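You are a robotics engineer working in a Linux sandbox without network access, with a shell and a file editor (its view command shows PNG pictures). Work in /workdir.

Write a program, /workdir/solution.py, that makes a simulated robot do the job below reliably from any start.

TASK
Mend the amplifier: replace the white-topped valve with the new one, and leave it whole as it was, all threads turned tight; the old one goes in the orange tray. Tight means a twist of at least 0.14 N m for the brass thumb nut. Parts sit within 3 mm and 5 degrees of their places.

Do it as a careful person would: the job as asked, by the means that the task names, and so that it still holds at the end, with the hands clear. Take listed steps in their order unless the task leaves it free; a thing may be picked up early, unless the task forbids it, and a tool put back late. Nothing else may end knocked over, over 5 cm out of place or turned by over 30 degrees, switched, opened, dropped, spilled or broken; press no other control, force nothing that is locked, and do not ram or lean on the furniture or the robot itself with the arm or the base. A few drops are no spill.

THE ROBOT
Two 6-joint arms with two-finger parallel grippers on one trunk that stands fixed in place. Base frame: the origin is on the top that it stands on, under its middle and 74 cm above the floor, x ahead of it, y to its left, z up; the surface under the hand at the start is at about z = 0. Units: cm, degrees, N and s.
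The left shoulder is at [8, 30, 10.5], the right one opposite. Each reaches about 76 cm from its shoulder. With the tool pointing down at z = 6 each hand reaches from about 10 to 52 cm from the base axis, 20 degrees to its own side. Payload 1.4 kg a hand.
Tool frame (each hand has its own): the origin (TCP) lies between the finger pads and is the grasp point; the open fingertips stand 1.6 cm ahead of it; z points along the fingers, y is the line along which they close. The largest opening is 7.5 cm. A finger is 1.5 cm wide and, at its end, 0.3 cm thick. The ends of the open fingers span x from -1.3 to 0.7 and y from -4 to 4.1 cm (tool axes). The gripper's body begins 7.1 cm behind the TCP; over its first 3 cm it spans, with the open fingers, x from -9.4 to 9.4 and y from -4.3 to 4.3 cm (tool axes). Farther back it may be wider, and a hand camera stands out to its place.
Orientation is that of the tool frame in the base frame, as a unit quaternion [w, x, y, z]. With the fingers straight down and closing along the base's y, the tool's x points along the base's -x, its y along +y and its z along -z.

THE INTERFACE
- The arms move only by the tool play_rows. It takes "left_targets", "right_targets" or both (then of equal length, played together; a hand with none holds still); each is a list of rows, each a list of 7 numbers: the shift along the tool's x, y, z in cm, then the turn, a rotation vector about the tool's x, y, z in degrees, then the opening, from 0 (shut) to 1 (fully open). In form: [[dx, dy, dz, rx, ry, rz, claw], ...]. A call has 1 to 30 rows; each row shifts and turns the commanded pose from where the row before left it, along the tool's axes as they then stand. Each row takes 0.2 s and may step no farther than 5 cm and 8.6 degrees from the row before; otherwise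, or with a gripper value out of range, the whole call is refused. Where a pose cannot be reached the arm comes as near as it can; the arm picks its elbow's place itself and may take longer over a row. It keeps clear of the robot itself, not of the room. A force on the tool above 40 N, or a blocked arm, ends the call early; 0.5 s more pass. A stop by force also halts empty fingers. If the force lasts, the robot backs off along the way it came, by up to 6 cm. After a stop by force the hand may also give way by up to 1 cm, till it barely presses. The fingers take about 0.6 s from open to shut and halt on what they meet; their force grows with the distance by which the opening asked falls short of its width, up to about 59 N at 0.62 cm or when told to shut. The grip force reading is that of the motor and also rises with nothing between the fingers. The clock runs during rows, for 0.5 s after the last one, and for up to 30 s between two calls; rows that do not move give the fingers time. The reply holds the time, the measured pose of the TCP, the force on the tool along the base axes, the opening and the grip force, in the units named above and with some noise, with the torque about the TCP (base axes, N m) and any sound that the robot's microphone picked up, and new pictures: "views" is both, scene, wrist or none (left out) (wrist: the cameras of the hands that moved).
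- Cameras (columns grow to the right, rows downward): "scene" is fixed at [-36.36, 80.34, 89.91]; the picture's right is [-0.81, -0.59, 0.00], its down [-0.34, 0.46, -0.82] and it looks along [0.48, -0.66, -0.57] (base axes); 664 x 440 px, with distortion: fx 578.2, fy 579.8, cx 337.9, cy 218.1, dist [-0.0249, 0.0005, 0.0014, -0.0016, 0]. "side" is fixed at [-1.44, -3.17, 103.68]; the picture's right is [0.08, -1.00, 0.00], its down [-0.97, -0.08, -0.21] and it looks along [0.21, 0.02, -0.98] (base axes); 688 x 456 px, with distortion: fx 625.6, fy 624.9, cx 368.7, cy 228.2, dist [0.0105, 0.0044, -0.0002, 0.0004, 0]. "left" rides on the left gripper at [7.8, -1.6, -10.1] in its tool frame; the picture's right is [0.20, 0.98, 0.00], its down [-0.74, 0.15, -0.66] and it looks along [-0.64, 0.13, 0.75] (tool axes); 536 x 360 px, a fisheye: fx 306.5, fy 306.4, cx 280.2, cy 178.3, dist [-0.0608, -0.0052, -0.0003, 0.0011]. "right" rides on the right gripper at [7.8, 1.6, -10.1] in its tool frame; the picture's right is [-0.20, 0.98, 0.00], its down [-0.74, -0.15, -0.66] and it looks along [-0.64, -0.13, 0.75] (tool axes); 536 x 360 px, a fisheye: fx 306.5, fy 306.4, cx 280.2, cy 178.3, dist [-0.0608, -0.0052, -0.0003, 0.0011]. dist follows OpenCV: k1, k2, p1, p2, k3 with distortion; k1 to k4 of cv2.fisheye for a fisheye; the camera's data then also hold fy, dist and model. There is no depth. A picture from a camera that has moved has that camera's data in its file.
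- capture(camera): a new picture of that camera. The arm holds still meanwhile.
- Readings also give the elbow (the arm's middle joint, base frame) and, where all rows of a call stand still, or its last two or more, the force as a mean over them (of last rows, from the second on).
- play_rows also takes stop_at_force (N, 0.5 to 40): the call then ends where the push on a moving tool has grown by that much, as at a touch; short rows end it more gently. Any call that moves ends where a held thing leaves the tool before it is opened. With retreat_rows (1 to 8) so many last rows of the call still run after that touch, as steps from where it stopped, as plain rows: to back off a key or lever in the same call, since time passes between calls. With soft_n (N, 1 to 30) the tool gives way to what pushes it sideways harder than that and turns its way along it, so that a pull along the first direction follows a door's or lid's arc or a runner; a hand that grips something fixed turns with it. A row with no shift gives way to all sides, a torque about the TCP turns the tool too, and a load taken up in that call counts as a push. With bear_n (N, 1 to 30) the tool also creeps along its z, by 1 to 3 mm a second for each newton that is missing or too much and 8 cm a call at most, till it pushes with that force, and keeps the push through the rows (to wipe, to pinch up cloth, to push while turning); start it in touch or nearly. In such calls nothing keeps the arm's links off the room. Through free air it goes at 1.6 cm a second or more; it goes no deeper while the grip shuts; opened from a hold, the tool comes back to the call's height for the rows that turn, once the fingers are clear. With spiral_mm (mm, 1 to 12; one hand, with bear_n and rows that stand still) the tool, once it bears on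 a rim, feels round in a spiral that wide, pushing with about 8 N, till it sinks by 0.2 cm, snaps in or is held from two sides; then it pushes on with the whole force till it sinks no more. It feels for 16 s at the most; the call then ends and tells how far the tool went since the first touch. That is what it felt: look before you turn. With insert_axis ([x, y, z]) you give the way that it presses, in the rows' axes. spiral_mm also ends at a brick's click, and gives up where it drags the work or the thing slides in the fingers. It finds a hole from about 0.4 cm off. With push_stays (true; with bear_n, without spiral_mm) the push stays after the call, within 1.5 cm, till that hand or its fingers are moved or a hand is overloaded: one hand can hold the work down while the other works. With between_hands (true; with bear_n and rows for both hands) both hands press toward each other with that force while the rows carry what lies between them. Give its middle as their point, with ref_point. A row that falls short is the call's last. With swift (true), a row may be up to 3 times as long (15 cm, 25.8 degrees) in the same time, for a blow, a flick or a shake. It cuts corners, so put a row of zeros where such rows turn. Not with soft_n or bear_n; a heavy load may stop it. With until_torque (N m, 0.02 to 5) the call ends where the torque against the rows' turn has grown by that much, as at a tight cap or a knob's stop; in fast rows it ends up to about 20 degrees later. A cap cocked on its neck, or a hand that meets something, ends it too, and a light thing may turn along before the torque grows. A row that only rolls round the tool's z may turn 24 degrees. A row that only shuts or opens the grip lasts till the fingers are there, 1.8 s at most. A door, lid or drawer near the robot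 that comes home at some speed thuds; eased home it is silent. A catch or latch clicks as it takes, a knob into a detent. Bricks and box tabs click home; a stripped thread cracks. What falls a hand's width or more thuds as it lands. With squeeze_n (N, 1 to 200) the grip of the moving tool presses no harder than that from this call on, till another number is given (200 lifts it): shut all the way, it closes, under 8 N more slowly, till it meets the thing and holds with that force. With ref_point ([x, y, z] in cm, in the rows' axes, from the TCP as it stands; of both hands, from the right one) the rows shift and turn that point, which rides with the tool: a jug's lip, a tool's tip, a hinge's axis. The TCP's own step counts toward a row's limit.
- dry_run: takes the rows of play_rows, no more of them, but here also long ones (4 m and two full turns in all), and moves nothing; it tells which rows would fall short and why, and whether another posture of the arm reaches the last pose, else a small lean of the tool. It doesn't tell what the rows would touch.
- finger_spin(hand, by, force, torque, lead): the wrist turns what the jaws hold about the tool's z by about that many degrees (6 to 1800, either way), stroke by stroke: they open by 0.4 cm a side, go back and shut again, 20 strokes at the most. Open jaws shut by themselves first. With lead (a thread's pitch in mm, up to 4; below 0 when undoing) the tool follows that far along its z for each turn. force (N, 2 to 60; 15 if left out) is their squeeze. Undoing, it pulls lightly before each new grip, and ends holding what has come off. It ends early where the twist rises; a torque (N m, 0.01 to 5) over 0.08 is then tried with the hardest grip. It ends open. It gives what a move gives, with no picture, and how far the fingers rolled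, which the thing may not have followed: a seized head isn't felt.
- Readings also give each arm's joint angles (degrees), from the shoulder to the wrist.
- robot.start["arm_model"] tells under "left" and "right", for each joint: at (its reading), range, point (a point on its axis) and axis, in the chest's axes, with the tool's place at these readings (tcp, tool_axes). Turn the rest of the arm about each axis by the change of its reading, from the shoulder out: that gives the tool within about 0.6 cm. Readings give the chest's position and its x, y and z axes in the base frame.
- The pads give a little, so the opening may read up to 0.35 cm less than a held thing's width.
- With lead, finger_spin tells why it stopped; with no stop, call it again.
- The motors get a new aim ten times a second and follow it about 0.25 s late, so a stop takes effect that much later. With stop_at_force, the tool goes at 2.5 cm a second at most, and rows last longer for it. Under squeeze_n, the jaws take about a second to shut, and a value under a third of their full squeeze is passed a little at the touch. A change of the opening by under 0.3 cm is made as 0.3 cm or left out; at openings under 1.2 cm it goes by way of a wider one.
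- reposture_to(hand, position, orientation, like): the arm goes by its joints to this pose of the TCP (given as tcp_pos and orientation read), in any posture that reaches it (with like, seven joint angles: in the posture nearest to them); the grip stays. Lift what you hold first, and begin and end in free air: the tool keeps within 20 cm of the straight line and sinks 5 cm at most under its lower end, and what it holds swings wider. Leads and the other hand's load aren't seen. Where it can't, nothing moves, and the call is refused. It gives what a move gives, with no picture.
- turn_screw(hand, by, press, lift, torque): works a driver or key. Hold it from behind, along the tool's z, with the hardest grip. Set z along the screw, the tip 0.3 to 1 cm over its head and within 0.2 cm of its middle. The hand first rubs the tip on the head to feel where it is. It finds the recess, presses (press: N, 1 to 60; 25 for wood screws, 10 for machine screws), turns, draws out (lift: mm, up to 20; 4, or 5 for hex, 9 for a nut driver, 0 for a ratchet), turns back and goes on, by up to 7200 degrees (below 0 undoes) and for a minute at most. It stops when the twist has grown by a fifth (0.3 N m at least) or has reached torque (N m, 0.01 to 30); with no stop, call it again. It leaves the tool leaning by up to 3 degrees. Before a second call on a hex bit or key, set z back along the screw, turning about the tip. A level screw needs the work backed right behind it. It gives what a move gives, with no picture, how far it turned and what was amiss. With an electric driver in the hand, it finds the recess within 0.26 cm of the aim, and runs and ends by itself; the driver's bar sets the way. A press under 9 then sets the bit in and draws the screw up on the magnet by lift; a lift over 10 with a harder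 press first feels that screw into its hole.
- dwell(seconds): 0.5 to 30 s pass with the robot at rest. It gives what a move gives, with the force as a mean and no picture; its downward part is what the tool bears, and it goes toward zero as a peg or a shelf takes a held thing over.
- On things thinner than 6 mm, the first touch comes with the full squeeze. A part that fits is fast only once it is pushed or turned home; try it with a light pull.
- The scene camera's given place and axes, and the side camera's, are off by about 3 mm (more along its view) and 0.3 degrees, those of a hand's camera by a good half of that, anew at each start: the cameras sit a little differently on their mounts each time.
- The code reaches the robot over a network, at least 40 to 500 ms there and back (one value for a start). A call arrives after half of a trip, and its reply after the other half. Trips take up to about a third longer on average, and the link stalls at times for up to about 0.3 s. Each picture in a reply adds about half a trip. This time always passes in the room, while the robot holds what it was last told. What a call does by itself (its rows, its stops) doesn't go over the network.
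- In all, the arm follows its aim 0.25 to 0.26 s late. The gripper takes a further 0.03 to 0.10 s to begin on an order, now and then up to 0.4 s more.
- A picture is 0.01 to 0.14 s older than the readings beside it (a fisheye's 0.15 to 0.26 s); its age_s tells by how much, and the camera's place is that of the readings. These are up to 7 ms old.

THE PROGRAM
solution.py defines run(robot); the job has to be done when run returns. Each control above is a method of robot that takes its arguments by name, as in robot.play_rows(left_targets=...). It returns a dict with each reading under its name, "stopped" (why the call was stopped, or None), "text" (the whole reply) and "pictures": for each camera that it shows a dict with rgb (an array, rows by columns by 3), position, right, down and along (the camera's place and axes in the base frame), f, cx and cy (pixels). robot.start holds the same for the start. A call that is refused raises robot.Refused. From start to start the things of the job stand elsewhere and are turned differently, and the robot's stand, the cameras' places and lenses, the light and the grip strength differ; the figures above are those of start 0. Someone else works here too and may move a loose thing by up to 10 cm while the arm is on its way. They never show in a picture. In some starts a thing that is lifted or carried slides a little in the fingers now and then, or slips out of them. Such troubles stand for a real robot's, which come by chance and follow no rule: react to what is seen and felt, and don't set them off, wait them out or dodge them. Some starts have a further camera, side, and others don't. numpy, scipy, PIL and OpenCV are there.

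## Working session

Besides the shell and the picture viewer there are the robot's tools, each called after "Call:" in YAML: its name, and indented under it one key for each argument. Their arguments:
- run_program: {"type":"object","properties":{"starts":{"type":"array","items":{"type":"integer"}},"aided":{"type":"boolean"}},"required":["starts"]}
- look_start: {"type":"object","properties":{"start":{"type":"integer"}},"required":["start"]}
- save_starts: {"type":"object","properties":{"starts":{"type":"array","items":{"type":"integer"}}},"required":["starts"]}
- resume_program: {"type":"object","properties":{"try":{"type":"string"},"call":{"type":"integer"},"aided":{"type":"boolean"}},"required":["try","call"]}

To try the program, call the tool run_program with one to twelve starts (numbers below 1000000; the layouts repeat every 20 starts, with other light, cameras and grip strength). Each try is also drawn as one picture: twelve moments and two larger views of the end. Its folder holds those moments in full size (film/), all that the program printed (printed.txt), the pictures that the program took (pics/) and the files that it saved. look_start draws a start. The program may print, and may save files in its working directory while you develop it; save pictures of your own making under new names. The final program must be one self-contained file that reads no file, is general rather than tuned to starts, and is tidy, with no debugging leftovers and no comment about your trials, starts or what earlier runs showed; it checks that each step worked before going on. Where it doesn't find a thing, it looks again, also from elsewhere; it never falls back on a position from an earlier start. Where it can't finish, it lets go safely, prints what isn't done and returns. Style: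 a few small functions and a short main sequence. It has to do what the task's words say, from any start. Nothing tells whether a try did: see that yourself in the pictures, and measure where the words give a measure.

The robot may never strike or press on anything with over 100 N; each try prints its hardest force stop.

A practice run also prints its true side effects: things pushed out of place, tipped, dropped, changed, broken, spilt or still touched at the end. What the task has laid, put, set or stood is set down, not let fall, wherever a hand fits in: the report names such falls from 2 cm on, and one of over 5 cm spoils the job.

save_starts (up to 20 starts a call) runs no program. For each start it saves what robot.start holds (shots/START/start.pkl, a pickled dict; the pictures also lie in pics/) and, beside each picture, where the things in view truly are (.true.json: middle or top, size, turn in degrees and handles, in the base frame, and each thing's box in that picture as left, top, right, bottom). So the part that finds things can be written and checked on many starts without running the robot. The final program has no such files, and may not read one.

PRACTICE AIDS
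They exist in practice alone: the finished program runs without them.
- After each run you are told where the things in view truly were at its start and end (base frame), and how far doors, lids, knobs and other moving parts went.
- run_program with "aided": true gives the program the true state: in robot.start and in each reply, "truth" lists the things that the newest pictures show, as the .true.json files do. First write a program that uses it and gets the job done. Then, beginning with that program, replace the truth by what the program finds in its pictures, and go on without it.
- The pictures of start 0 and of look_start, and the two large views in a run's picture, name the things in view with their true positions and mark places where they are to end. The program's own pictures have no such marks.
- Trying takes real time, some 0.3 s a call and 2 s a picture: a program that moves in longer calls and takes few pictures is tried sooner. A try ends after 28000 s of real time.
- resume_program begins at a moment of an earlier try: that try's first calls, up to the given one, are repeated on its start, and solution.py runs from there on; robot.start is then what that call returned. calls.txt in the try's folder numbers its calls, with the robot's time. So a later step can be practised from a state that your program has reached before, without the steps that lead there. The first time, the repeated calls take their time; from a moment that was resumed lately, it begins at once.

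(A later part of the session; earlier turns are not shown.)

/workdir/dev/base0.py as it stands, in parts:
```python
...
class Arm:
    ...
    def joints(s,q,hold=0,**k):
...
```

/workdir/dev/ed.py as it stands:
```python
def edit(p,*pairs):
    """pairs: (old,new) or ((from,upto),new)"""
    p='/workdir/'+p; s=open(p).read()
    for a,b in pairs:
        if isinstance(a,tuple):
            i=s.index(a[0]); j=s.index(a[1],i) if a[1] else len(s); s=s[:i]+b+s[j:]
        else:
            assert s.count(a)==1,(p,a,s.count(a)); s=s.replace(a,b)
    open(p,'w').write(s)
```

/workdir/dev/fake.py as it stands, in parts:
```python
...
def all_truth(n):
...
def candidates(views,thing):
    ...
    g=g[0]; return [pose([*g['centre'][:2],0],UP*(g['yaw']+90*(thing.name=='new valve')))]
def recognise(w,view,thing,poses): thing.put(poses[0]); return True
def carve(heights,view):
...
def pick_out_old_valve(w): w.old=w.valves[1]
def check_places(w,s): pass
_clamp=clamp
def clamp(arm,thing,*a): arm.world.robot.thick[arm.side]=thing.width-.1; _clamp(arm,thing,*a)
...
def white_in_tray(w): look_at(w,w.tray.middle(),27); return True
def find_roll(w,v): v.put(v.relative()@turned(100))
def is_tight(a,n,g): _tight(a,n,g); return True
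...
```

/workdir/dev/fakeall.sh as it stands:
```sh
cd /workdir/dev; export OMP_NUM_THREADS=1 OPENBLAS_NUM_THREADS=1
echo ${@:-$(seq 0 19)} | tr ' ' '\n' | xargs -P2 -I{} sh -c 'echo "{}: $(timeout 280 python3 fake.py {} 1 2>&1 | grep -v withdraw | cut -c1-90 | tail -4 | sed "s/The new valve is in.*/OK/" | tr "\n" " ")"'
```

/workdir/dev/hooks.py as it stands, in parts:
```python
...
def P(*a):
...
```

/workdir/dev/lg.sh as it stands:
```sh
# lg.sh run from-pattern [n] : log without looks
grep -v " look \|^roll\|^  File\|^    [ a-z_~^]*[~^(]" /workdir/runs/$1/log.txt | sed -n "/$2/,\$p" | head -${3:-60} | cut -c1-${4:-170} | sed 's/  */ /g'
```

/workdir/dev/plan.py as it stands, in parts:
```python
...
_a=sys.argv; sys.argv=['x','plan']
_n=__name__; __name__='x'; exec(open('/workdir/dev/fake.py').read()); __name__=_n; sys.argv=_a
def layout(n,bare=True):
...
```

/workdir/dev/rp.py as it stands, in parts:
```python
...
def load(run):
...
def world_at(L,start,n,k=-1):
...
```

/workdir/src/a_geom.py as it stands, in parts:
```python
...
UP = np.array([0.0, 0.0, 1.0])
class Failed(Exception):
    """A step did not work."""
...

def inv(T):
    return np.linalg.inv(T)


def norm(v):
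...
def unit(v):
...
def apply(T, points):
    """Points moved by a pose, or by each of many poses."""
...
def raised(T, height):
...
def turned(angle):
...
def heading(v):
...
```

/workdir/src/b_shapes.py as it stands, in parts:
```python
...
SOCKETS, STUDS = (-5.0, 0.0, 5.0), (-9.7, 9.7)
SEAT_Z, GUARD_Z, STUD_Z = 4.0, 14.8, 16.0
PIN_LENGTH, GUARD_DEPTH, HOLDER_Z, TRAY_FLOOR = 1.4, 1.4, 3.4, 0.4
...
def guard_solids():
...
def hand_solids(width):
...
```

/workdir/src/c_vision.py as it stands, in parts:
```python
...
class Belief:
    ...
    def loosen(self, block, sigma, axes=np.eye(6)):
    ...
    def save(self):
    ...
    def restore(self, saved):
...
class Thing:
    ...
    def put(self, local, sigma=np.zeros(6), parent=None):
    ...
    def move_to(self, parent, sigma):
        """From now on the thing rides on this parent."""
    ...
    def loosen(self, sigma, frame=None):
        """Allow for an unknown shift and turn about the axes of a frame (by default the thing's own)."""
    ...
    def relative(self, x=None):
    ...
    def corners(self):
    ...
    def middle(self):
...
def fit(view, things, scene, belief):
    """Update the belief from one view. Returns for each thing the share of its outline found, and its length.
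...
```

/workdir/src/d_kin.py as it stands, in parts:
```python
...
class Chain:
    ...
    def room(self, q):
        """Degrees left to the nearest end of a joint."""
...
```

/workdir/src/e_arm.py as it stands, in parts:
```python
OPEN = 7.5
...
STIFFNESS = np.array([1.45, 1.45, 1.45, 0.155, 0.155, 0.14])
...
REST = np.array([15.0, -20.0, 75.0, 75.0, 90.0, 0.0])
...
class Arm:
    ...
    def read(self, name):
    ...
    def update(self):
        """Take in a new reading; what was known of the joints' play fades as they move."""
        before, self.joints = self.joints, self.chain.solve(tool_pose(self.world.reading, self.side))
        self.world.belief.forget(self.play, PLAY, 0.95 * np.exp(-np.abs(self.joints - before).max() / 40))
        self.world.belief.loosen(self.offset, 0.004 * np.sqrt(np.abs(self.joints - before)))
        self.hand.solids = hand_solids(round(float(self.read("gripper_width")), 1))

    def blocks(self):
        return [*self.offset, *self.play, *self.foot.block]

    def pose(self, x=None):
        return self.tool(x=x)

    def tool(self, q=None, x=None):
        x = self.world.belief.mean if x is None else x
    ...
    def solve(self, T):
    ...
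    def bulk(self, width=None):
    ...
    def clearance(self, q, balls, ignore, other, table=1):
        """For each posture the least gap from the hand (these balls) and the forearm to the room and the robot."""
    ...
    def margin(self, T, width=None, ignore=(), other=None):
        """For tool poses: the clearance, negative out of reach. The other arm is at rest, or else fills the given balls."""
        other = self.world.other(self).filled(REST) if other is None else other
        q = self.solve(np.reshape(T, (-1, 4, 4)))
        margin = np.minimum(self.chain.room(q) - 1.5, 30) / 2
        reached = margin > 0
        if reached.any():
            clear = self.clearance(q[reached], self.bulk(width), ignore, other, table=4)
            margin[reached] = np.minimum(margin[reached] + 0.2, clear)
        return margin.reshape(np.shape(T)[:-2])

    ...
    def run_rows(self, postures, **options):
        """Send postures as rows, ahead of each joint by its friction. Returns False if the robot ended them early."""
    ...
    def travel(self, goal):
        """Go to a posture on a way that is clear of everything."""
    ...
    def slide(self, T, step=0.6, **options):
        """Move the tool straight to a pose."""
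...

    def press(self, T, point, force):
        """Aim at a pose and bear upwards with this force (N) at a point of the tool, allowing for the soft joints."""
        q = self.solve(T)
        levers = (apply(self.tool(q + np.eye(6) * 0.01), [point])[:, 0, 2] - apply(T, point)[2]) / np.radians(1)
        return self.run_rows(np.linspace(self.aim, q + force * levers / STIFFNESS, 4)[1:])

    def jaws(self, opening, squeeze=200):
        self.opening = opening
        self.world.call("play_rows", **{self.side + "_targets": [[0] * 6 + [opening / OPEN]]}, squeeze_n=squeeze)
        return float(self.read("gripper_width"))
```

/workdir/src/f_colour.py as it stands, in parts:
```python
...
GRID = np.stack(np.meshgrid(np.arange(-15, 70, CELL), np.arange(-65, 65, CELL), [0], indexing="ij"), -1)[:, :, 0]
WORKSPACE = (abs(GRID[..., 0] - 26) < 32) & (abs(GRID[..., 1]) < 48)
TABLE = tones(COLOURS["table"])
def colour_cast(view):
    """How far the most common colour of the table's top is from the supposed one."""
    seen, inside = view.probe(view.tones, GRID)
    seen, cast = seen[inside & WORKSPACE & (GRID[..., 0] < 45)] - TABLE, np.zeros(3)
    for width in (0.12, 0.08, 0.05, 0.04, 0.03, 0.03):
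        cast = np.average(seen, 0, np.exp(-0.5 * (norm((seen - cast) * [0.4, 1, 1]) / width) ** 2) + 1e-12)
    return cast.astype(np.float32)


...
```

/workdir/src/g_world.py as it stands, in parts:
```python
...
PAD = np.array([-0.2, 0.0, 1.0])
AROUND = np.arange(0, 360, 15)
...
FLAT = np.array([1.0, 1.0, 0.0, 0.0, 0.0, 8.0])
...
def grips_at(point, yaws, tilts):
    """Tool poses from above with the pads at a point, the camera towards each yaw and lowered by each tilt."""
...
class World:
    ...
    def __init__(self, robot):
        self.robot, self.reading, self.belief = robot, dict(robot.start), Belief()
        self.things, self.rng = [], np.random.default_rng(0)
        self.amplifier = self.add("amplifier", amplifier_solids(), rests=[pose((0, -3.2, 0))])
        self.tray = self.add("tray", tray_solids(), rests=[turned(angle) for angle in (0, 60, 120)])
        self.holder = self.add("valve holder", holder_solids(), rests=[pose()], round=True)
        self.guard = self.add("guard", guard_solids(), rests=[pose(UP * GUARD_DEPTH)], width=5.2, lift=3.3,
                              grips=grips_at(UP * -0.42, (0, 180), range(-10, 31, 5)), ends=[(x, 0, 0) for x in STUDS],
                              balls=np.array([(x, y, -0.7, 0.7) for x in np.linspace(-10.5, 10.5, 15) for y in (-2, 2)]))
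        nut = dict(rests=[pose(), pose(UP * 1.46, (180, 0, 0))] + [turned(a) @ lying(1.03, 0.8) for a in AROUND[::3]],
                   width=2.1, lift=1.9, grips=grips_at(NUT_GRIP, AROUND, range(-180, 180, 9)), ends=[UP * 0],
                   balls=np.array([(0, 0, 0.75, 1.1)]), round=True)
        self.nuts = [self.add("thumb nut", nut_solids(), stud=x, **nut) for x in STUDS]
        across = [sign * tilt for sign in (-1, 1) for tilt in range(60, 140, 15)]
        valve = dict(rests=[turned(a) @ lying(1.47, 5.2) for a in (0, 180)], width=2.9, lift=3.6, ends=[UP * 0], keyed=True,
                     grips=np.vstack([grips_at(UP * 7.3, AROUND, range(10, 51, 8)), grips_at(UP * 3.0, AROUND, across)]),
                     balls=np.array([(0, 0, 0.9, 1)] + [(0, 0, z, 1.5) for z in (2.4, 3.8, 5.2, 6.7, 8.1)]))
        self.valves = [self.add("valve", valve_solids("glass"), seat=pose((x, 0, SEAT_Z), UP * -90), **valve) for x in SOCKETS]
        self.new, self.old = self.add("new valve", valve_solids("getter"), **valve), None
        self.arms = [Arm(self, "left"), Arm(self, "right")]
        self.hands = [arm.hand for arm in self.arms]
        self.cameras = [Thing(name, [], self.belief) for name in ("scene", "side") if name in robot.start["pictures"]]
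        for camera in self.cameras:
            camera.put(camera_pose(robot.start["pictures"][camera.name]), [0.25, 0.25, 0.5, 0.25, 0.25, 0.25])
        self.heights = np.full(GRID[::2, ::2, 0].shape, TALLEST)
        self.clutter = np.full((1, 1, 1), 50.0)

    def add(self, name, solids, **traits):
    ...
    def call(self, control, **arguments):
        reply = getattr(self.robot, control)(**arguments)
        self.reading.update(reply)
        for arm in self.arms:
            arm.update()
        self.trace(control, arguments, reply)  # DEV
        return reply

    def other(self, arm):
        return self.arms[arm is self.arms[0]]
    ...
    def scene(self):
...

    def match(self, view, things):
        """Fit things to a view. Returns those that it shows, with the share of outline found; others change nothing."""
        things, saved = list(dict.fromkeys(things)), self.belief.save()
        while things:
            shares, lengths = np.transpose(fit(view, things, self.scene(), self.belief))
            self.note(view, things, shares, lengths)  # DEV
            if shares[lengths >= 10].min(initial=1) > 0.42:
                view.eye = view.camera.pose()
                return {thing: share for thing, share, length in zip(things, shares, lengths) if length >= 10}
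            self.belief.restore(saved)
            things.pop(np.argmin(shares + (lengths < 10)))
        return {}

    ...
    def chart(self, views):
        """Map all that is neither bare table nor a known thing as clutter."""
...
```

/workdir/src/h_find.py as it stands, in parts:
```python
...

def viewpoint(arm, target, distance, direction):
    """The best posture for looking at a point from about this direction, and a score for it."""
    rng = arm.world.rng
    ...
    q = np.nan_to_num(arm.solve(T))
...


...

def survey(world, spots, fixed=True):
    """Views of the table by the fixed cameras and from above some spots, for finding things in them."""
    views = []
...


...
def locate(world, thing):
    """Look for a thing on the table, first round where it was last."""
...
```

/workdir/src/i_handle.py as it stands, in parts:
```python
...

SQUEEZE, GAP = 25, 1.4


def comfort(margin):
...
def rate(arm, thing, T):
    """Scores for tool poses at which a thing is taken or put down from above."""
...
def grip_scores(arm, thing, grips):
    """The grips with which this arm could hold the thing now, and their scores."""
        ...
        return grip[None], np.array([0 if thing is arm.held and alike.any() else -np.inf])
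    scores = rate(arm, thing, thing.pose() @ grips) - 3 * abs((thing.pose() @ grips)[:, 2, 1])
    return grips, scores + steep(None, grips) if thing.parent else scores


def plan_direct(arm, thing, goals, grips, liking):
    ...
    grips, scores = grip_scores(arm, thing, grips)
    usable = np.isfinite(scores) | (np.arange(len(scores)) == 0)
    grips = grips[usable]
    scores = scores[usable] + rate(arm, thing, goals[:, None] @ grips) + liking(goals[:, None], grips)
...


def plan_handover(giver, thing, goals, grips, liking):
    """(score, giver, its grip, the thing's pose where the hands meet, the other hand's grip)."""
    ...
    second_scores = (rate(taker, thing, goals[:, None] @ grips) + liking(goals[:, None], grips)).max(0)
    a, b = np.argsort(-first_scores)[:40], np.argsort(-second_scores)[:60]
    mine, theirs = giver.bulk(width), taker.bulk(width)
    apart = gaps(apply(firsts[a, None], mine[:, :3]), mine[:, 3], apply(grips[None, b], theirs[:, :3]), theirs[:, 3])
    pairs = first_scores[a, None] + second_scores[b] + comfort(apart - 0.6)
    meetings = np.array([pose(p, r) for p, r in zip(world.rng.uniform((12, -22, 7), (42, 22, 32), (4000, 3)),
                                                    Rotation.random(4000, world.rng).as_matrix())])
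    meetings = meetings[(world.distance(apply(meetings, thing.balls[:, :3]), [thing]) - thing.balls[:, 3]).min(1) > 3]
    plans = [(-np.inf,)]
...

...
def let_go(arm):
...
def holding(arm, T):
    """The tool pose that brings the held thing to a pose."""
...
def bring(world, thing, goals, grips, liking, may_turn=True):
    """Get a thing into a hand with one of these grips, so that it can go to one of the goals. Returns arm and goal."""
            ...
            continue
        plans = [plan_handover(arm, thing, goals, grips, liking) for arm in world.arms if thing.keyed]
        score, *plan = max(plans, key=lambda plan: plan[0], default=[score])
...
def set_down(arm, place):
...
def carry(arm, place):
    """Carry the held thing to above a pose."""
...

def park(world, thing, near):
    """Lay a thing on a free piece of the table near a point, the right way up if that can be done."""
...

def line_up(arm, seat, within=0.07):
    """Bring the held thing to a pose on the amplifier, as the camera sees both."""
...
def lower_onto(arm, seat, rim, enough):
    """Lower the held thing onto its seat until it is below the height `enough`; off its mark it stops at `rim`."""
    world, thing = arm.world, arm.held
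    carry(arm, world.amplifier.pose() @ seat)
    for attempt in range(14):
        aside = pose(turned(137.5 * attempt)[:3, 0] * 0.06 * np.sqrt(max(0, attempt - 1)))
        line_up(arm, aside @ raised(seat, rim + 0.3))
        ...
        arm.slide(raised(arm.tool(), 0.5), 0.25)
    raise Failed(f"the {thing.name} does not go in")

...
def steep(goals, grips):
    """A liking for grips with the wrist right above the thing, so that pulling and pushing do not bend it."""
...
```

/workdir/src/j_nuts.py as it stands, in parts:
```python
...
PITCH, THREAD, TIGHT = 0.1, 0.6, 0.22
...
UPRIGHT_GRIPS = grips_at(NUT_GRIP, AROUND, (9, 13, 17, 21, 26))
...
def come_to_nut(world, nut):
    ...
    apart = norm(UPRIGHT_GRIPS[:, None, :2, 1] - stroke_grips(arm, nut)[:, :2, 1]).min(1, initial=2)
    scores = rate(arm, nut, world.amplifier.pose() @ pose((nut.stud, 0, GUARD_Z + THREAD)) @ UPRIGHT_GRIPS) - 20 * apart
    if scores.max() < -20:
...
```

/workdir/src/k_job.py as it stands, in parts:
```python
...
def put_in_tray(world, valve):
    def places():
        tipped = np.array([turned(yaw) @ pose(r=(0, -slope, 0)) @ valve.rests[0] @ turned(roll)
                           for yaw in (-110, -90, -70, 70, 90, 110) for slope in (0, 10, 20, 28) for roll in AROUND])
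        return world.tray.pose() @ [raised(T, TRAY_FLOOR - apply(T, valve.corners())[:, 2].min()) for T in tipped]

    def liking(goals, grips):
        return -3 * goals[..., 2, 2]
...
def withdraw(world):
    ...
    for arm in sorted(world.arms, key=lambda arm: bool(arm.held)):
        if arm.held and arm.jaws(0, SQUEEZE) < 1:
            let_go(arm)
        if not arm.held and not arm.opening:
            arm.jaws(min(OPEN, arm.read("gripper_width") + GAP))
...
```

```bash
cd /workdir/dev; python3 - <<'E'
from ed import edit
edit('src/a_geom.py',
("def inv(T):",'''def random_poses(rng, count, low=0, high=0):
    """Poses turned any way, with positions between two corners."""
    T = np.tile(np.eye(4), (count, 1, 1))
    T[:, :3, :3], T[:, :3, 3] = Rotation.random(count, rng).as_matrix(), rng.uniform(low, high, (count, 3))
    return T


def inv(T):'''))
edit('src/e_arm.py',
("""        reached = margin > 0
        if reached.any():
            clear = self.clearance(q[reached], self.bulk(width), ignore, other, table=4)
            margin[reached] = np.minimum(margin[reached] + 0.2, clear)
""","""        reached = np.flatnonzero(margin > 0)
        for some in (reached[k:k + 1000] for k in range(0, len(reached), 1000)):
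            margin[some] = np.minimum(margin[some] + 0.2, self.clearance(q[some], self.bulk(width), ignore, other, table=4))
"""),
(("    def press(self","    def jaws"),'''    def levers(self, q, point):
        """How far (m) a point of the tool moves along the base axes for a radian of each joint."""
        q = q[..., None, :]
        return ((self.tool(q + np.eye(6) * 0.01) - self.tool(q)) @ [*point, 1])[..., :3] / np.radians(1)

    def side_force(self, T):
        """For tool poses: the sideways force that the soft joints add to each newton of a pull straight up."""
        levers = self.levers(np.nan_to_num(self.solve(T)), PAD)
        force = np.linalg.pinv(np.swapaxes(levers, -1, -2) / STIFFNESS @ levers)[..., 2]
        return norm(force[..., :2]) / force[..., 2]

    def press(self, T, point, force):
        """Aim at a pose and bear upwards with this force (N) at a point of the tool, allowing for the soft joints."""
        q = self.solve(T)
        return self.run_rows(np.linspace(self.aim, q + force * self.levers(q, point)[:, 2] / STIFFNESS, 4)[1:])

'''))
edit('src/f_colour.py',
("WORKSPACE = (abs(GRID[..., 0] - 26) < 32) & (abs(GRID[..., 1]) < 48)","WORKSPACE = (abs(GRID[..., 0] - 33) < 27) & (abs(GRID[..., 1]) < 48) & (norm(abs(GRID) - [3, 30, 0]) > 10)"),
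("seen[inside & WORKSPACE & (GRID[..., 0] < 45)]","seen[inside & (abs(GRID[..., 0] - 20) < 25) & (abs(GRID[..., 1]) < 48)]"))
edit('src/g_world.py',
(("        self.guard = self.add(","        nut = dict("),'''        along = [grips_at((x, 0, -0.42), (0, 180), range(-30, 41, 5)) for x in (0, -6, 6)]
        self.guard = self.add("guard", guard_solids(), rests=[pose(UP * GUARD_DEPTH)], width=5.2, lift=3.3,
                              grips=np.vstack(along), ends=[(x, 0, 0) for x in STUDS],
                              balls=np.array([(x, y, -0.7, 0.7) for x in np.linspace(-10.5, 10.5, 15) for y in (-2, 2)]))
'''),
("grips_at(UP * 7.3, AROUND, range(10, 51, 8))","grips_at(UP * 7.3, AROUND, range(4, 47, 6))"),
('''    def match(self, view, things):
        """Fit things to a view. Returns those that it shows, with the share of outline found; others change nothing."""
''','''    def match(self, view, things):
        """Fit things to a view. Returns those that it shows, with the share of outline found; others change nothing.

        A held thing needs a smaller share, since the fingers feel that it is there.
        """
'''),
("""            if shares[lengths >= 10].min(initial=1) > 0.42:
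""","""            surplus = shares + (lengths < 10) - [0.25 if thing.parent in self.arms else 0.42 for thing in things]
            if surplus.min() > 0:
"""),
("things.pop(np.argmin(shares + (lengths < 10)))","things.pop(surplus.argmin())"),
)
edit('src/h_find.py',
(("def viewpoint(","def survey("),'''def viewpoint(arm, target, distance, direction, count=15000):
    """The best posture for looking at a point from about this distance and direction, and a score for it."""
    world, eyes = arm.world, random_poses(arm.world.rng, count)
    spot, far = unit(world.rng.uniform((-0.3, -0.3, 1), (0.3, -0.15, 1), (count, 3))), world.rng.uniform(1, 1.5, count)
    along = np.einsum("nij,nj->ni", eyes[:, :3, :3], spot)
    eyes[:, :3, 3] = target - along * far[:, None] * distance
    T = eyes @ inv(arm.camera.relative())
    q = np.nan_to_num(arm.solve(T))
    score = 5 * along @ unit(direction) - 2 * far - spot[:, 0] ** 2 - norm(q - arm.joints) / 600 - 9 * (arm.chain.room(q) < 6)
    k = np.argsort(-score)[:700]
    sight = world.distance(target - along[k, None] * np.arange(7, distance, 2)[:, None], clutter=False).min(1)
    cramped = (arm.margin(T[k], OPEN) < 2.5) | (apply(T[k], arm.bulk(OPEN)[:, :3])[..., 2].min(1) < 8.5)
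    score = score[k] + np.minimum(sight, 3) / 2 - 9 * cramped
    return q[k[score.argmax()]], score.max()


def look_at(world, target, distance, direction=-UP, arms=None):
    """A view of a point with the camera of a free hand, or the nearest to it that can be had."""
    choices = [(*viewpoint(arm, target, distance, direction), arm) for arm in arms or world.arms if not arm.held]
    posture, score, arm = max(choices, key=lambda choice: choice[1])
    P("  viewpoint", arm.side, target, "%.1f" % score)  # DEV
    if score > 0:
        world.other(arm).travel(REST)
        arm.opening = OPEN
        arm.travel(posture)
    return world.view(arm.camera)


'''),
(("def recognise(","def find_roll("),'''def recognise(world, views, thing, poses):
    """Put the thing at the best fitting of some rough poses on the table, of which the first is the likeliest.

    The views are taken one by one. Returns whether they bear it out.
    """
    poses, scores = list(poses), np.zeros(len(poses))
    for count, view in enumerate(views, 1):
        saved = world.belief.save()
        for k, spread in itertools.product(range(len(poses)), (1.3, 0.5, 0.3)):
            thing.put(poses[k])
            thing.loosen(FLAT * spread, pose(thing.middle()))
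            (share, length), = fit(view, [thing], world.scene(), world.belief)
            poses[k] = thing.pose()
            scores[k] += (spread == 0.3) * share * length / (length + 10) * (1.1 if k == 0 else 1)
            world.belief.restore(saved)
        P("recognise", thing.name, scores / count)  # DEV
        thing.put(poses[scores.argmax()])
        thing.loosen(FLAT * 0.3, pose(thing.middle()))
        if scores.max() / count < (0.36 if thing is world.amplifier else 0.48):
            return False
        world.match(view, [thing])
        world.chart([view])
    return True


def identify(world, thing, views):
    """Take a close look at the likely places of a thing until it is found; a nut is looked at from all sides."""
    distance = 19 + norm(np.ptp(thing.corners(), axis=0)) / 2
    directions = [turned(yaw)[:3, 0] * 0.8 - UP for yaw in (0, 120, 240)] if thing in world.nuts else [-UP]
    for place in candidates(views, thing):
        thing.local = None
        close = (look_at(world, place[:3, 3], distance, direction) for direction in directions)
        looks = [[view] for view in views] if thing is world.amplifier else [close]
        if any(recognise(world, look, thing, place @ thing.rests) for look in looks):
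            return True
    thing.local = None
    return False


'''),
)
edit('src/i_handle.py',
("""    scores = rate(arm, thing, thing.pose() @ grips) - 3 * abs((thing.pose() @ grips)[:, 2, 1])
    return grips, scores + steep(None, grips) if thing.parent else scores
""","""    T = thing.pose() @ grips
    scores = rate(arm, thing, T) - 3 * abs(T[:, 2, 1]) - abs(apply(grips, [PAD])[:, 0, 0])
    if thing.parent:
        scores += -40 * arm.side_force(T) ** 2 if thing.keyed else steep(None, grips)
    return grips, scores
"""),
("""    usable = np.isfinite(scores) | (np.arange(len(scores)) == 0)
""","""    usable = np.argsort(-scores)[:np.clip(np.isfinite(scores).sum(), 1, 40)]
"""),
("""    meetings = np.array([pose(p, r) for p, r in zip(world.rng.uniform((12, -22, 7), (42, 22, 32), (4000, 3)),
                                                    Rotation.random(4000, world.rng).as_matrix())])
""","""    meetings = random_poses(world.rng, 4000, (12, -22, 7), (42, 22, 32))
"""),
("for arm in world.arms if thing.keyed]","for arm in world.arms if thing.keyed and may_turn]"),
(("def park(","def line_up("),'''def laid(thing, T, floor=0.0):
    """A pose moved up or down until the thing just touches a floor."""
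    return raised(T, floor - apply(T, thing.corners())[:, 2].min())


def park(world, thing, near):
    """Lay a thing on a free piece of the table near a point and away from the robot, the right way up if that can be done."""
    def gap(places):
        return (world.distance(apply(places, thing.balls[:, :3]), [thing]) - thing.balls[:, 3]).min(-1)

    def liking(places, grips):
        upright = places[..., 2, :3] @ thing.rests[0][2, :3] if thing.round else -abs(places[..., 2, 2])
        return np.minimum(gap(places), 7) / 5 + np.minimum(places[..., 0, 3], 25) / 10 - norm(places[..., :2, 3] - near[:2]) / 30 + 5 * upright

    def somewhere(rest):
        tipped = turned(rng.uniform(0, 360)) @ pose(r=(0, -rng.choice(SLOPES) * thing.keyed, 0))
        return laid(thing, pose(rng.uniform((12, -40, 0), (45, 40, 0))) @ tipped @ rest @ turned(rng.choice(rolls)))

    rng, rolls = world.rng, [0] if thing is world.guard else AROUND
    places = np.array([somewhere(thing.rests[k % 2 * rng.integers(len(thing.rests))]) for k in range(4000)])
    arm, place = bring(world, thing, places[gap(places) > 1.5][:700], thing.grips, liking, may_turn=False)
    carry(arm, place)
    set_down(arm, place)
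    if thing.keyed or not recognise(world, [world.view(arm.camera)], thing, [place]):
        locate(world, thing)


'''),
("SQUEEZE, GAP = 25, 1.4\n","SQUEEZE, GAP = 25, 1.4\nSLOPES = (0, 10, 20, 28, 34)\n"),
("for attempt in range(14):\n        aside = pose(turned(137.5 * attempt)[:3, 0] * 0.06 *","for attempt in range(9):\n        aside = pose(turned(137.5 * attempt)[:3, 0] * 0.07 *"),
("""    raise Failed(f"the {thing.name} does not go in")""","""    arm.slide(holding(arm, world.amplifier.pose() @ raised(seat, thing.lift)))
    park(world, thing, thing.middle())
    raise Failed(f"the {thing.name} does not go in")"""),
('''off its mark it stops at `rim`."""
''','''off its mark it stops at `rim`.

    A thing that will not go in is laid down, so that it is taken afresh.
    """
'''),
)
edit('src/j_nuts.py',
("world.amplifier.pose() @ pose((nut.stud, 0, GUARD_Z + THREAD)) @ UPRIGHT_GRIPS)","laid(nut, nut.pose(), GUARD_Z + THREAD) @ UPRIGHT_GRIPS)"))
edit('src/k_job.py',
(("    def places():","    def liking(goals"),'''    def places():
        return world.tray.pose() @ [laid(valve, turned(yaw) @ pose(r=(0, -slope, 0)) @ valve.rests[0] @ turned(roll), TRAY_FLOOR)
                                    for yaw in (-110, -90, -70, 70, 90, 110) for slope in SLOPES for roll in AROUND]

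'''))
edit('dev/fake.py',("def recognise(w,view,thing,poses): thing.put(poses[0]); return True","def recognise(w,views,thing,poses): list(views); thing.put(poses[0]); w.chart([]); return True"))
E
python3 build.py; time python3 fake.py 13 0; grep -v "look\|stroke\|misfit\|twist" /tmp/fake/13/log.txt | cut -c1-150 | sed 's/  */ /g'
```

```text
The new valve is in, the guard is on, both nuts are tight and the old valve lies in the tray.
===== look_round 0 t 10.0 call 4
  viewpoint right [30.55 -3.78  8.24] 3.2
  viewpoint right [30.55 -3.78  8.24] 2.9
  viewpoint right [30.55 -3.78  8.24] 3.0
  viewpoint left [30.55 -3.78  8.24] 2.9
  viewpoint left [30.55 -3.78  8.24] 3.1
  viewpoint left [30.55 -3.78  8.24] 3.9
  viewpoint left [36 22  0] 4.1
  viewpoint right [20 20  0] 4.1
  viewpoint left [40  4  0] 4.2
  viewpoint right [ 20 -20   0] 4.1
  viewpoint right [ 36 -22   0] 4.3
  viewpoint left [40 -4  0] 3.8
  viewpoint right [ 41.7 -22.    0. ] 4.2
  viewpoint right [46.7 -7.9  0. ] 4.3
  viewpoint left [42.7 20.   0. ] 4.1
===== take_off 0 t 99.0 call 45
stroke left 22 h 0.00 t 112.5
stroke left 20 h 0.30 t 123.2
stroke left 19 h 0.60 t 133.3
stroke left 19 h 0.60 t 143.2
stroke left 19 h 0.60 t 153.1
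stroke left 19 h 0.60 t 161.8
direct thumb nut 8.25 left [-0.21 -0.36  1.88] tilt 13 [25.51 17.47  0.01] lean 0
===== take_off 0 t 176.3 call 97
stroke right 28 h 0.00 t 189.9
stroke right 24 h 0.30 t 202.0
stroke right 20 h 0.60 t 213.1
stroke right 20 h 0.60 t 223.4
stroke right 20 h 0.60 t 233.7
stroke right 20 h 0.60 t 243.6
direct thumb nut 8.26 right [-0.21 -0.36  1.88] tilt 13 [ 27.22 -24.04   0.01] lean 0
===== take_off 0 t 259.7 call 150
direct guard -4.05 right [0.45 0.   0.49] tilt 15 [ 40.18 -33.81   1.4 ] lean 0
direct guard -2.66 right [0.45 0.   0.49] tilt 15 [ 40.18 -33.81   1.4 ] lean 0
===== pick_out_old_valve 0 t 284.2 call 166
===== put_in_tray 0 t 284.2 call 166
direct valve -3.24 right [-0.    0.37  8.25] tilt 10 [47.83 20.    1.04] lean 56
pull 0.8 [-0.   -0.    0.85] [ 0.06 -0.05 -0.01] [-0.1 -0.3  0.2]
pull 1.2 [-0.  -0.   1.2] [-0.  0.  0.] [-0.1 -0.3  0.2]
pull 1.6 [-0.  -0.   1.6] [-0.  0.  0.] [-0.1 -0.3  0.2]
direct valve -2.41 right [-0.    0.37  8.25] tilt 10 [47.83 20.    1.04] lean 56
  viewpoint left [42.7 20.   1.4] 3.8
===== plug_in 0 t 325.5 call 189
direct new valve -inf left [ 0.26 -0.26  8.25] tilt 10 [28.36 -4.21  4.  ] lean 0
handover -3.4751579133278305 ('right', 'tilt 75 cam 1.0', array([41.38, 12.99, 22.51]), array([-0.84,  0.01,  0.54]), 'tilt 16 yaw -15')
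direct new valve -inf left [0.24 0.88 3.45] tilt 75 [28.36 -4.21  4.  ] lean 0
handover -2.5768414615817923 ('right', 'tilt 75 cam 1.0', array([41.38, -3.26, 20.49]), array([-0.76,  0.37,  0.53]), 'tilt 16 yaw -15')
direct new valve -1.73 left [ 0.45 -0.12  8.21] tilt 16 [28.36 -4.21  4.  ] lean 0
   misfit [-0. -0. -0.] [ 0. -0.  0.] [ 1.  -0.7 -0.3]
   misfit [-0.  -0.   0.5] [ 0. -0.  0.] [ 1.  -0.7 -0.3]
 lowered new valve 0 0.5
   misfit [-0. -0. -0.] [ 0. -0.  0.] [ 1.  -0.7 -0.3]
   misfit [-0. -0. -0.] [ 0. -0.  0.] [ 1.  -0.7 -0.3]
   misfit [0. 0. 0.] [ 0.  0. -0.] [ 1.  -0.7 -0.3]
===== put_guard_on 0 t 374.7 call 226
direct guard -1.62 right [0.45 0.   0.49] tilt 15 [28.36 -4.21 14.8 ] lean 0
direct guard -0.49 right [0.45 0.   0.49] tilt 15 [28.36 -4.21 14.8 ] lean 0
   misfit [ 0.  0. -0.] [-0.  0. -0.] [-0.1 -0.3  0.2]
   misfit [0.  0.  0.5] [-0.  0. -0.] [-0.1 -0.3  0.2]
 lowered guard 0 0.5
   misfit [ 0.   0.  -0.1] [-0.  0. -0.] [-0.1 -0.3  0.2]
   misfit [0. 0. 0.] [0. 0. 0.] [-0.1 -0.3  0.2]
===== put_nut_on 0 t 406.1 call 248
direct thumb nut -2.32 left [-0.18 -0.31  1.91] tilt 9 [26.51  5.31 15.4 ] lean 0
direct thumb nut -0.95 left [-0.18 -0.31  1.91] tilt 9 [26.51  5.31 15.4 ] lean 0
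   misfit [ 0. -0. -0.] [ 0. -0. -0.] [ 1.  -0.7 -0.3]
   misfit [ 0.  -0.  -0.3] [ 0. -0. -0.] [ 1.  -0.7 -0.3]
 lowered thumb nut 0 -0.3
   misfit [ 0.  -0.  -0.3] [ 0. -0. -0.] [ 1.  -0.7 -0.3]
   misfit [-0.  0.  0.] [ 0.  0. -0.] [ 1.  -0.7 -0.3]
stroke left 19 h 0.60 t 438.4
stroke left 20 h 0.30 t 448.3
stroke left 22 h 0.00 t 458.6
  twist -0.06 [ 0.01 -0.01  0.  ]
  twist -0.06 [ 0.01 -0.01  0.  ]
  twist -0.06 [ 0.01 -0.01  0.  ]
  twist -0.06 [ 0.01 -0.01  0.  ]
stroke left 22 h 0.00 t 466.6
===== put_nut_on 0 t 469.6 call 301
direct thumb nut -2.22 right [ 0.   -0.35  1.91] tilt 9 [ 30.21 -13.73  15.4 ] lean 0
direct thumb nut -0.84 right [ 0.   -0.35  1.91] tilt 9 [ 30.21 -13.73  15.4 ] lean 0
   misfit [ 0. -0. -0.] [-0. -0. -0.] [-0.1 -0.3  0.2]
   misfit [ 0.  -0.  -0.3] [-0. -0. -0.] [-0.1 -0.3  0.2]
 lowered thumb nut 0 -0.3
   misfit [ 0.  -0.  -0.3] [-0. -0. -0.] [-0.1 -0.3  0.2]
   misfit [ 0. -0.  0.] [ 0.  0. -0.] [-0.1 -0.3  0.2]
stroke right 20 h 0.60 t 504.1
stroke right 25 h 0.30 t 514.6
stroke right 28 h 0.00 t 526.5
  twist -0.06 [ 0.   -0.03  0.01]
  twist -0.06 [ 0.   -0.03  0.01]
  twist -0.06 [ 0.   -0.03  0.01]
  twist -0.06 [ 0.   -0.03  0.01]
stroke right 28 h 0.00 t 535.3
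===== stand_back 0 t 538.3 call 354
cpu 18 s, memory 277 MB
 sim 543 cpu 12 calls 356
 viewpoint right [30.55 -3.78 8.24] 3.2
 viewpoint right [30.55 -3.78 8.24] 2.9
 viewpoint right [30.55 -3.78 8.24] 3.0
 viewpoint left [30.55 -3.78 8.24] 2.9
 viewpoint left [30.55 -3.78 8.24] 3.1
 viewpoint left [30.55 -3.78 8.24] 3.9
 viewpoint left [36 22 0] 4.1
 viewpoint right [20 20 0] 4.1
 viewpoint left [40 4 0] 4.2
 viewpoint right [ 20 -20 0] 4.1
 viewpoint right [ 36 -22 0] 4.3
 viewpoint left [40 -4 0] 3.8
 viewpoint right [ 41.7 -22. 0. ] 4.2
 viewpoint right [46.7 -7.9 0. ] 4.3
 viewpoint left [42.7 20. 0. ] 4.1
===== take_off 0 t 99.0 call 45
direct thumb nut 8.25 left [-0.21 -0.36 1.88] tilt 13 [25.51 17.47 0.01] lean 0
===== take_off 0 t 176.3 call 97
direct thumb nut 8.26 right [-0.21 -0.36 1.88] tilt 13 [ 27.22 -24.04 0.01] lean 0
===== take_off 0 t 259.7 call 150
direct guard -4.05 right [0.45 0. 0.49] tilt 15 [ 40.18 -33.81 1.4 ] lean 0
direct guard -2.66 right [0.45 0. 0.49] tilt 15 [ 40.18 -33.81 1.4 ] lean 0
===== pick_out_old_valve 0 t 284.2 call 166
===== put_in_tray 0 t 284.2 call 166
direct valve -3.24 right [-0. 0.37 8.25] tilt 10 [47.83 20. 1.04] lean 56
pull 0.8 [-0. -0. 0.85] [ 0.06 -0.05 -0.01] [-0.1 -0.3 0.2]
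pull 1.2 [-0. -0. 1.2] [-0. 0. 0.] [-0.1 -0.3 0.2]
pull 1.6 [-0. -0. 1.6] [-0. 0. 0.] [-0.1 -0.3 0.2]
direct valve -2.41 right [-0. 0.37 8.25] tilt 10 [47.83 20. 1.04] lean 56
 viewpoint left [42.7 20. 1.4] 3.8
===== plug_in 0 t 325.5 call 189
direct new valve -inf left [ 0.26 -0.26 8.25] tilt 10 [28.36 -4.21 4. ] lean 0
handover -3.4751579133278305 ('right', 'tilt 75 cam 1.0', array([41.38, 12.99, 22.51]), array([-0.84, 0.01, 0.54]), 'tilt 16 yaw -15')
direct new valve -inf left [0.24 0.88 3.45] tilt 75 [28.36 -4.21 4. ] lean 0
handover -2.5768414615817923 ('right', 'tilt 75 cam 1.0', array([41.38, -3.26, 20.49]), array([-0.76, 0.37, 0.53]), 'tilt 16 yaw -15')
direct new valve -1.73 left [ 0.45 -0.12 8.21] tilt 16 [28.36 -4.21 4. ] lean 0
 lowered new valve 0 0.5
===== put_guard_on 0 t 374.7 call 226
direct guard -1.62 right [0.45 0. 0.49] tilt 15 [28.36 -4.21 14.8 ] lean 0
direct guard -0.49 right [0.45 0. 0.49] tilt 15 [28.36 -4.21 14.8 ] lean 0
 lowered guard 0 0.5
===== put_nut_on 0 t 406.1 call 248
direct thumb nut -2.32 left [-0.18 -0.31 1.91] tilt 9 [26.51 5.31 15.4 ] lean 0
direct thumb nut -0.95 left [-0.18 -0.31 1.91] tilt 9 [26.51 5.31 15.4 ] lean 0
 lowered thumb nut 0 -0.3
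===== put_nut_on 0 t 469.6 call 301
direct thumb nut -2.22 right [ 0. -0.35 1.91] tilt 9 [ 30.21 -13.73 15.4 ] lean 0
direct thumb nut -0.84 right [ 0. -0.35 1.91] tilt 9 [ 30.21 -13.73 15.4 ] lean 0
 lowered thumb nut 0 -0.3
===== stand_back 0 t 538.3 call 354
cpu 18 s, memory 277 MB
real	0m12.099s
user	0m17.137s
sys	0m0.467s
```

```bash
cd /workdir/dev; python3 - <<'E'
from ed import edit
edit('src/e_arm.py',
("""        self.hand.solids = hand_solids(round(float(self.read("gripper_width")), 1))

""","""        self.hand.solids = hand_solids(round(float(self.read("gripper_width")), 1))

    def check_hold(self):
        if self.held and self.read("gripper_width") < self.held.width - 0.8:
            thing, self.held, self.adrift = self.held, None, True
            thing.move_to(None, FLAT)
            raise Failed(f"the {thing.name} slipped out of the fingers")

"""))
edit('src/g_world.py',
("""        self.trace(control, arguments, reply)  # DEV
""","""        self.trace(control, arguments, reply)  # DEV
        for arm in self.arms:
            arm.check_hold()
"""))
edit('src/k_job.py',
("""        if arm.held and arm.jaws(0, SQUEEZE) < 1:
            let_go(arm)
""",""))
edit('dev/fakeall.sh',("tail -4","tail -3"))
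E
sed -i 's/grep -v " look /grep -v " look \\|viewpoint/' lg.sh; python3 build.py; bash fakeall.sh
```

```text
1: OK cpu 13 s, memory 267 MB  sim 532 cpu 13 calls 351 
0: OK cpu 14 s, memory 265 MB  sim 557 cpu 14 calls 357 
2: OK cpu 12 s, memory 299 MB  sim 539 cpu 12 calls 355 
3: OK cpu 14 s, memory 298 MB  sim 542 cpu 14 calls 356 
4: OK cpu 13 s, memory 281 MB  sim 547 cpu 13 calls 356 
5: OK cpu 15 s, memory 267 MB  sim 555 cpu 14 calls 356 
6: OK cpu 14 s, memory 273 MB  sim 558 cpu 14 calls 358 
7: OK cpu 12 s, memory 282 MB  sim 544 cpu 12 calls 356 
8: OK cpu 12 s, memory 287 MB  sim 539 cpu 12 calls 356 
9: OK cpu 14 s, memory 264 MB  sim 559 cpu 14 calls 358 
10: OK cpu 13 s, memory 291 MB  sim 553 cpu 13 calls 358 
11: OK cpu 12 s, memory 281 MB  sim 551 cpu 12 calls 358 
12: The amplifier is not mended; stopped at plug in: no way to bring the new valve to its plac cpu 10 s, memory 272 MB  sim 326 cpu 10 calls 192 
13: OK cpu 12 s, memory 265 MB  sim 543 cpu 12 calls 356 
14: OK cpu 12 s, memory 279 MB  sim 534 cpu 12 calls 356 
15: OK cpu 14 s, memory 301 MB  sim 542 cpu 14 calls 356 
16: OK cpu 14 s, memory 266 MB  sim 558 cpu 14 calls 355 
17: OK cpu 14 s, memory 279 MB  sim 550 cpu 14 calls 357 
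18: OK cpu 14 s, memory 305 MB  sim 549 cpu 14 calls 355 
19: OK cpu 15 s, memory 271 MB  sim 544 cpu 15 calls 360 
```

```bash
cd /workdir/dev; cat > t1.py <<'E'
from plan import *
w=layout(12); print(w.new.middle(),heading(w.new.pose()[:3,2]),w.tray.middle(),[t['centre'] for t in all_truth(12) if t['name']=='valve' and t['centre'][2]<3])
E
python3 t1.py; grep "candidates new\|recognise new" ../runs/019_start12/log.txt | cut -c1-150
```

```text
[ 45.12 -11.17   1.47] -122.0 [32.7 30.   1.4] [[44.9, -11.5, 1.5]]
candidates new valve [(0.42, 43.5, -11.5, 230), (0.31, 0.5, -39.0, 120), (0.3, 8.0, -28.0, 100), (0.3, 7.5, -25.0, 100)]
recognise new valve [0.77, 0.33]
```

```bash
cd /workdir/dev; cat > t1.py <<'E'
from rp import *
import lib; lib.P=print
L,st=load('019_start12'); w,_,_=world_at(L,st,322); w.arms[1].held=None; w.guard.local=None; v=w.new
H=ndimage.grey_opening(w.heights,2)
for x in range(56,36,-2): print(x,''.join('%2d'%H[x+15,y+65] if H[x+15,y+65] else ' .' for y in range(4,-28,-1)))
print(v.middle(),heading(v.pose()[:3,2]))
across=[s*t for s in(-1,1) for t in range(60,140,15)]
for z in (3,5.2,7.3):
    G=grips_at(UP*z,AROUND,across); print(z,[(np.isfinite(s).sum(),s.max().round(1)) for s in (grip_scores(a,v,G)[1] for a in w.arms)])
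v.put(v.relative()@turned(100)); G=grips_at(UP*7.3,range(-45,46,15),(10,16,22,28))
print([plan_handover(a,v,w.amplifier.pose()@[w.valves[1].seat],G,steep)[0] for a in w.arms])
E
python3 t1.py; python3 -c "
import cv2
a=cv2.imread('/workdir/shots/12/pics/000_scene.png'); cv2.imwrite('/workdir/v/z.png',a)"
```

```text
56 2828282828282810 . . . . . . . . . . . . . . . . . . . . . . . .
54 2828282828282828 . . . . . . . . . . . . . . . . . . . . . . . .
52 2828282828282828 . . . . . . . . . . . . . . . . . . . . . . . .
50 2828282828282828 . . . . . . . . . . . . . . . . . . . . . . . .
48 2828282828281812 . . . . . . . . . . . . . . . . . . . . . . . .
46 28282815131210 9 . . . . . . . . . . . . . . . . . . . . . . . .
44 171514121111 9 8 . . . . . . . . . . . . . . . . . . . . . . . .
42  . . . . . . . . . . . . . . . . . . . . . . . . . . . . . . . .
40  . . . . . . . . . . . . . . . . . . . . . . . . . . . . . . . .
38  . . . . . . . . . . . . . . . . . . . . . . . . . . . . . . . .
[ 44.48 -11.56   1.46] -125.10017331424993
3 [(np.int64(0), np.float64(-inf)), (np.int64(1), np.float64(-0.4))]
5.2 [(np.int64(0), np.float64(-inf)), (np.int64(4), np.float64(-0.3))]
7.3 [(np.int64(0), np.float64(-inf)), (np.int64(4), np.float64(-0.3))]
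[-inf, -inf]
```

View /workdir/v/z.png

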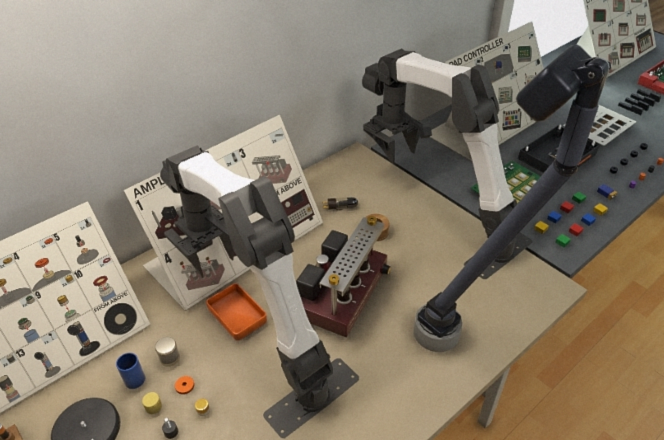

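```bash
cd /workdir/dev; python3 - <<'E'
from ed import edit
edit('src/g_world.py',
("""        across = [sign * tilt for sign in (-1, 1) for tilt in range(60, 140, 15)]
""","""        across = [grips_at(UP * z, AROUND, sign * np.arange(60, 140, 15)) for z in (3, 5.2, 7.3) for sign in (-1, 1)]
"""),
("range(4, 47, 6)), grips_at(UP * 3.0, AROUND, across)]),","range(4, 47, 6)), *across]),"))
edit('src/i_handle.py',("np.argsort(-first_scores)[:40], np.argsort(-second_scores)[:60]","np.argsort(-first_scores)[:80], np.argsort(-second_scores)[:60]"))
edit('dev/fake.py',("def check_places(w,s): pass","def check_places(w,s): pass\ndef locate(w,t): T=t.pose(); t.put(pose(t.middle()*[1,1,0],UP*heading(T[:3,2]))@t.rests[0])"))
E
python3 build.py; bash fakeall.sh 12 13 6 9; grep -A8 plug_in /tmp/fake/12/log.txt | cut -c1-150
```

```text
12: OK cpu 9 s, memory 265 MB  sim 526 cpu 9 calls 354 
13: OK cpu 12 s, memory 266 MB  sim 543 cpu 11 calls 356 
6: OK cpu 13 s, memory 282 MB  sim 558 cpu 13 calls 358 
9: OK cpu 14 s, memory 273 MB  sim 559 cpu 14 calls 358 
===== plug_in 0 t 319.0 call 190
direct new valve -inf left [ 0.26 -0.26  8.25] tilt 10 [19.65  6.85  4.  ] lean 0
handover -7.2337291978158555 ('right', 'tilt 60 cam 0.9', array([39.62, -8.56, 31.8 ]), array([-0.93,  0.37,  0.02]), 'tilt 16 yaw -0')
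direct new valve -inf left [0.   0.77 7.97] tilt 60 [19.65  6.85  4.  ] lean 0
handover -5.629342644890003 ('right', 'tilt 60 cam 0.9', array([32.16,  6.06, 21.81]), array([-0.91,  0.36,  0.23]), 'tilt 16 yaw -0')
direct new valve -1.29 left [ 0.47 -0.    8.2 ] tilt 16 [19.65  6.85  4.  ] lean 0
   misfit [ 0.01  0.   -0.  ] [ 0. -0. -0.] [-0.2  0.6  0.5]
   misfit [0.01 0.   0.5 ] [ 0. -0. -0.] [-0.2  0.6  0.5]
 lowered new valve 0 0.5
```

```bash
cd /workdir/dev; sed -i 's/comfort(apart - 0.6)/comfort(apart - 1.3)/' ../src/i_handle.py; python3 build.py; bash fakeall.sh | grep -v OK; for s in $(seq 0 19); do echo "$s $(grep -c ^handover /tmp/fake/$s/log.txt) $(grep ^handover /tmp/fake/$s/log.txt | tail -1 | sed 's/array//g; s/\(\.[0-9][0-9]\)[0-9]*/\1/' | cut -c1-120)"; done;  grep -A8 plug_in /tmp/fake/12/log.txt | cut -c1-150
```

```text
0 2 handover -2.24 ('right', 'tilt 105 cam -1.0', ([33.6 , 12.11, 12.1 ]), ([-0.21,  0.92,  0.33]), 'tilt 10 yaw -0')
1 2 handover -2.30 ('right', 'tilt 105 cam -1.0', ([33.6 , 12.11, 12.1 ]), ([-0.21,  0.92,  0.33]), 'tilt 10 yaw -0')
2 2 handover -2.45 ('right', 'tilt 135 cam -0.7', ([33.6 , 12.11, 12.1 ]), ([-0.21,  0.92,  0.33]), 'tilt 10 yaw -30')
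3 2 handover -2.28 ('right', 'tilt 105 cam -1.0', ([33.6 , 12.11, 12.1 ]), ([-0.21,  0.92,  0.33]), 'tilt 10 yaw -0')
4 2 handover -2.54 ('left', 'tilt 105 cam 1.0', ([30.38, -6.67, 26.74]), ([-0.75, -0.4 ,  0.53]), 'tilt 10 yaw -15')
5 2 handover -2.47 ('right', 'tilt 90 cam 1.0', ([30.29, 17.56, 12.17]), ([-0.65,  0.21,  0.73]), 'tilt 16 yaw -15')
6 2 handover -2.86 ('left', 'tilt 120 cam -0.9', ([35.56, 16.57, 31.76]), ([-0.15, -0.96,  0.24]), 'tilt 10 yaw 45')
7 2 handover -2.27 ('right', 'tilt 75 cam 1.0', ([41.38, -3.26, 20.49]), ([-0.76,  0.37,  0.53]), 'tilt 10 yaw -0')
8 2 handover -2.23 ('right', 'tilt 90 cam 1.0', ([38.61, -5.07, 18.72]), ([-0.79,  0.46,  0.41]), 'tilt 10 yaw -0')
9 2 handover -2.00 ('right', 'tilt 120 cam -0.9', ([33.6 , 12.11, 12.1 ]), ([-0.21,  0.92,  0.33]), 'tilt 10 yaw -0')
10 2 handover -3.05 ('right', 'tilt 90 cam -1.0', ([33.6 , 12.11, 12.1 ]), ([-0.21,  0.92,  0.33]), 'tilt 10 yaw -0')
11 2 handover -2.21 ('right', 'tilt 75 cam 1.0', ([41.38, -3.26, 20.49]), ([-0.76,  0.37,  0.53]), 'tilt 10 yaw -0')
12 3 handover -2.35 ('right', 'tilt 75 cam 1.0', ([39.36, -7.33, 22.14]), ([-0.94,  0.2 ,  0.28]), 'tilt 10 yaw -0')
13 2 handover -2.56 ('right', 'tilt 90 cam 1.0', ([41.38, -3.26, 20.49]), ([-0.76,  0.37,  0.53]), 'tilt 16 yaw -15')
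14 2 handover -2.58 ('right', 'tilt 75 cam 1.0', ([41.38, -3.26, 20.49]), ([-0.76,  0.37,  0.53]), 'tilt 16 yaw -0')
15 2 handover -2.34 ('right', 'tilt 90 cam 1.0', ([26.41, -9.13, 19.12]), ([-0.37,  0.68,  0.63]), 'tilt 16 yaw -0')
16 2 handover -1.98 ('right', 'tilt 90 cam 1.0', ([ 40.14, -19.72,  18.09]), ([-0.57,  0.58,  0.58]), 'tilt 10 yaw -0')
17 2 handover -2.32 ('right', 'tilt 105 cam -1.0', ([41.02, -1.56, 10.95]), ([0.19, 0.79, 0.58]), 'tilt 10 yaw -0')
18 2 handover -2.69 ('left', 'tilt 105 cam -1.0', ([13.27,  3.87, 19.06]), ([-0.15, -0.55,  0.82]), 'tilt 10 yaw -0')
19 2 handover -2.09 ('right', 'tilt 105 cam -1.0', ([30.29, 17.56, 12.17]), ([-0.65,  0.21,  0.73]), 'tilt 10 yaw -0')
===== plug_in 0 t 319.0 call 190
direct new valve -inf left [ 0.26 -0.26  8.25] tilt 10 [19.65  6.85  4.  ] lean 0
handover -inf []
direct new valve 0.69 right [ 0.74 -0.2   7.97] tilt 60 [ 49.18 -18.14   1.23] lean 80
direct new valve 1.62 right [ 0.74 -0.2   7.97] tilt 60 [ 49.18 -18.14   1.23] lean 80
direct new valve -inf left [ 0.26 -0.26  8.25] tilt 10 [19.65  6.85  4.  ] lean 0
handover -4.866385717195812 ('right', 'tilt 75 cam 1.0', array([30.33,  2.24, 23.17]), array([-0.75,  0.65,  0.14]), 'tilt 10 yaw -0')
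direct new valve -inf left [0.24 0.88 3.45] tilt 75 [19.65  6.85  4.  ] lean 0
handover -2.3511216199070577 ('right', 'tilt 75 cam 1.0', array([39.36, -7.33, 22.14]), array([-0.94,  0.2 ,  0.28]), 'tilt 10 yaw -0')
```

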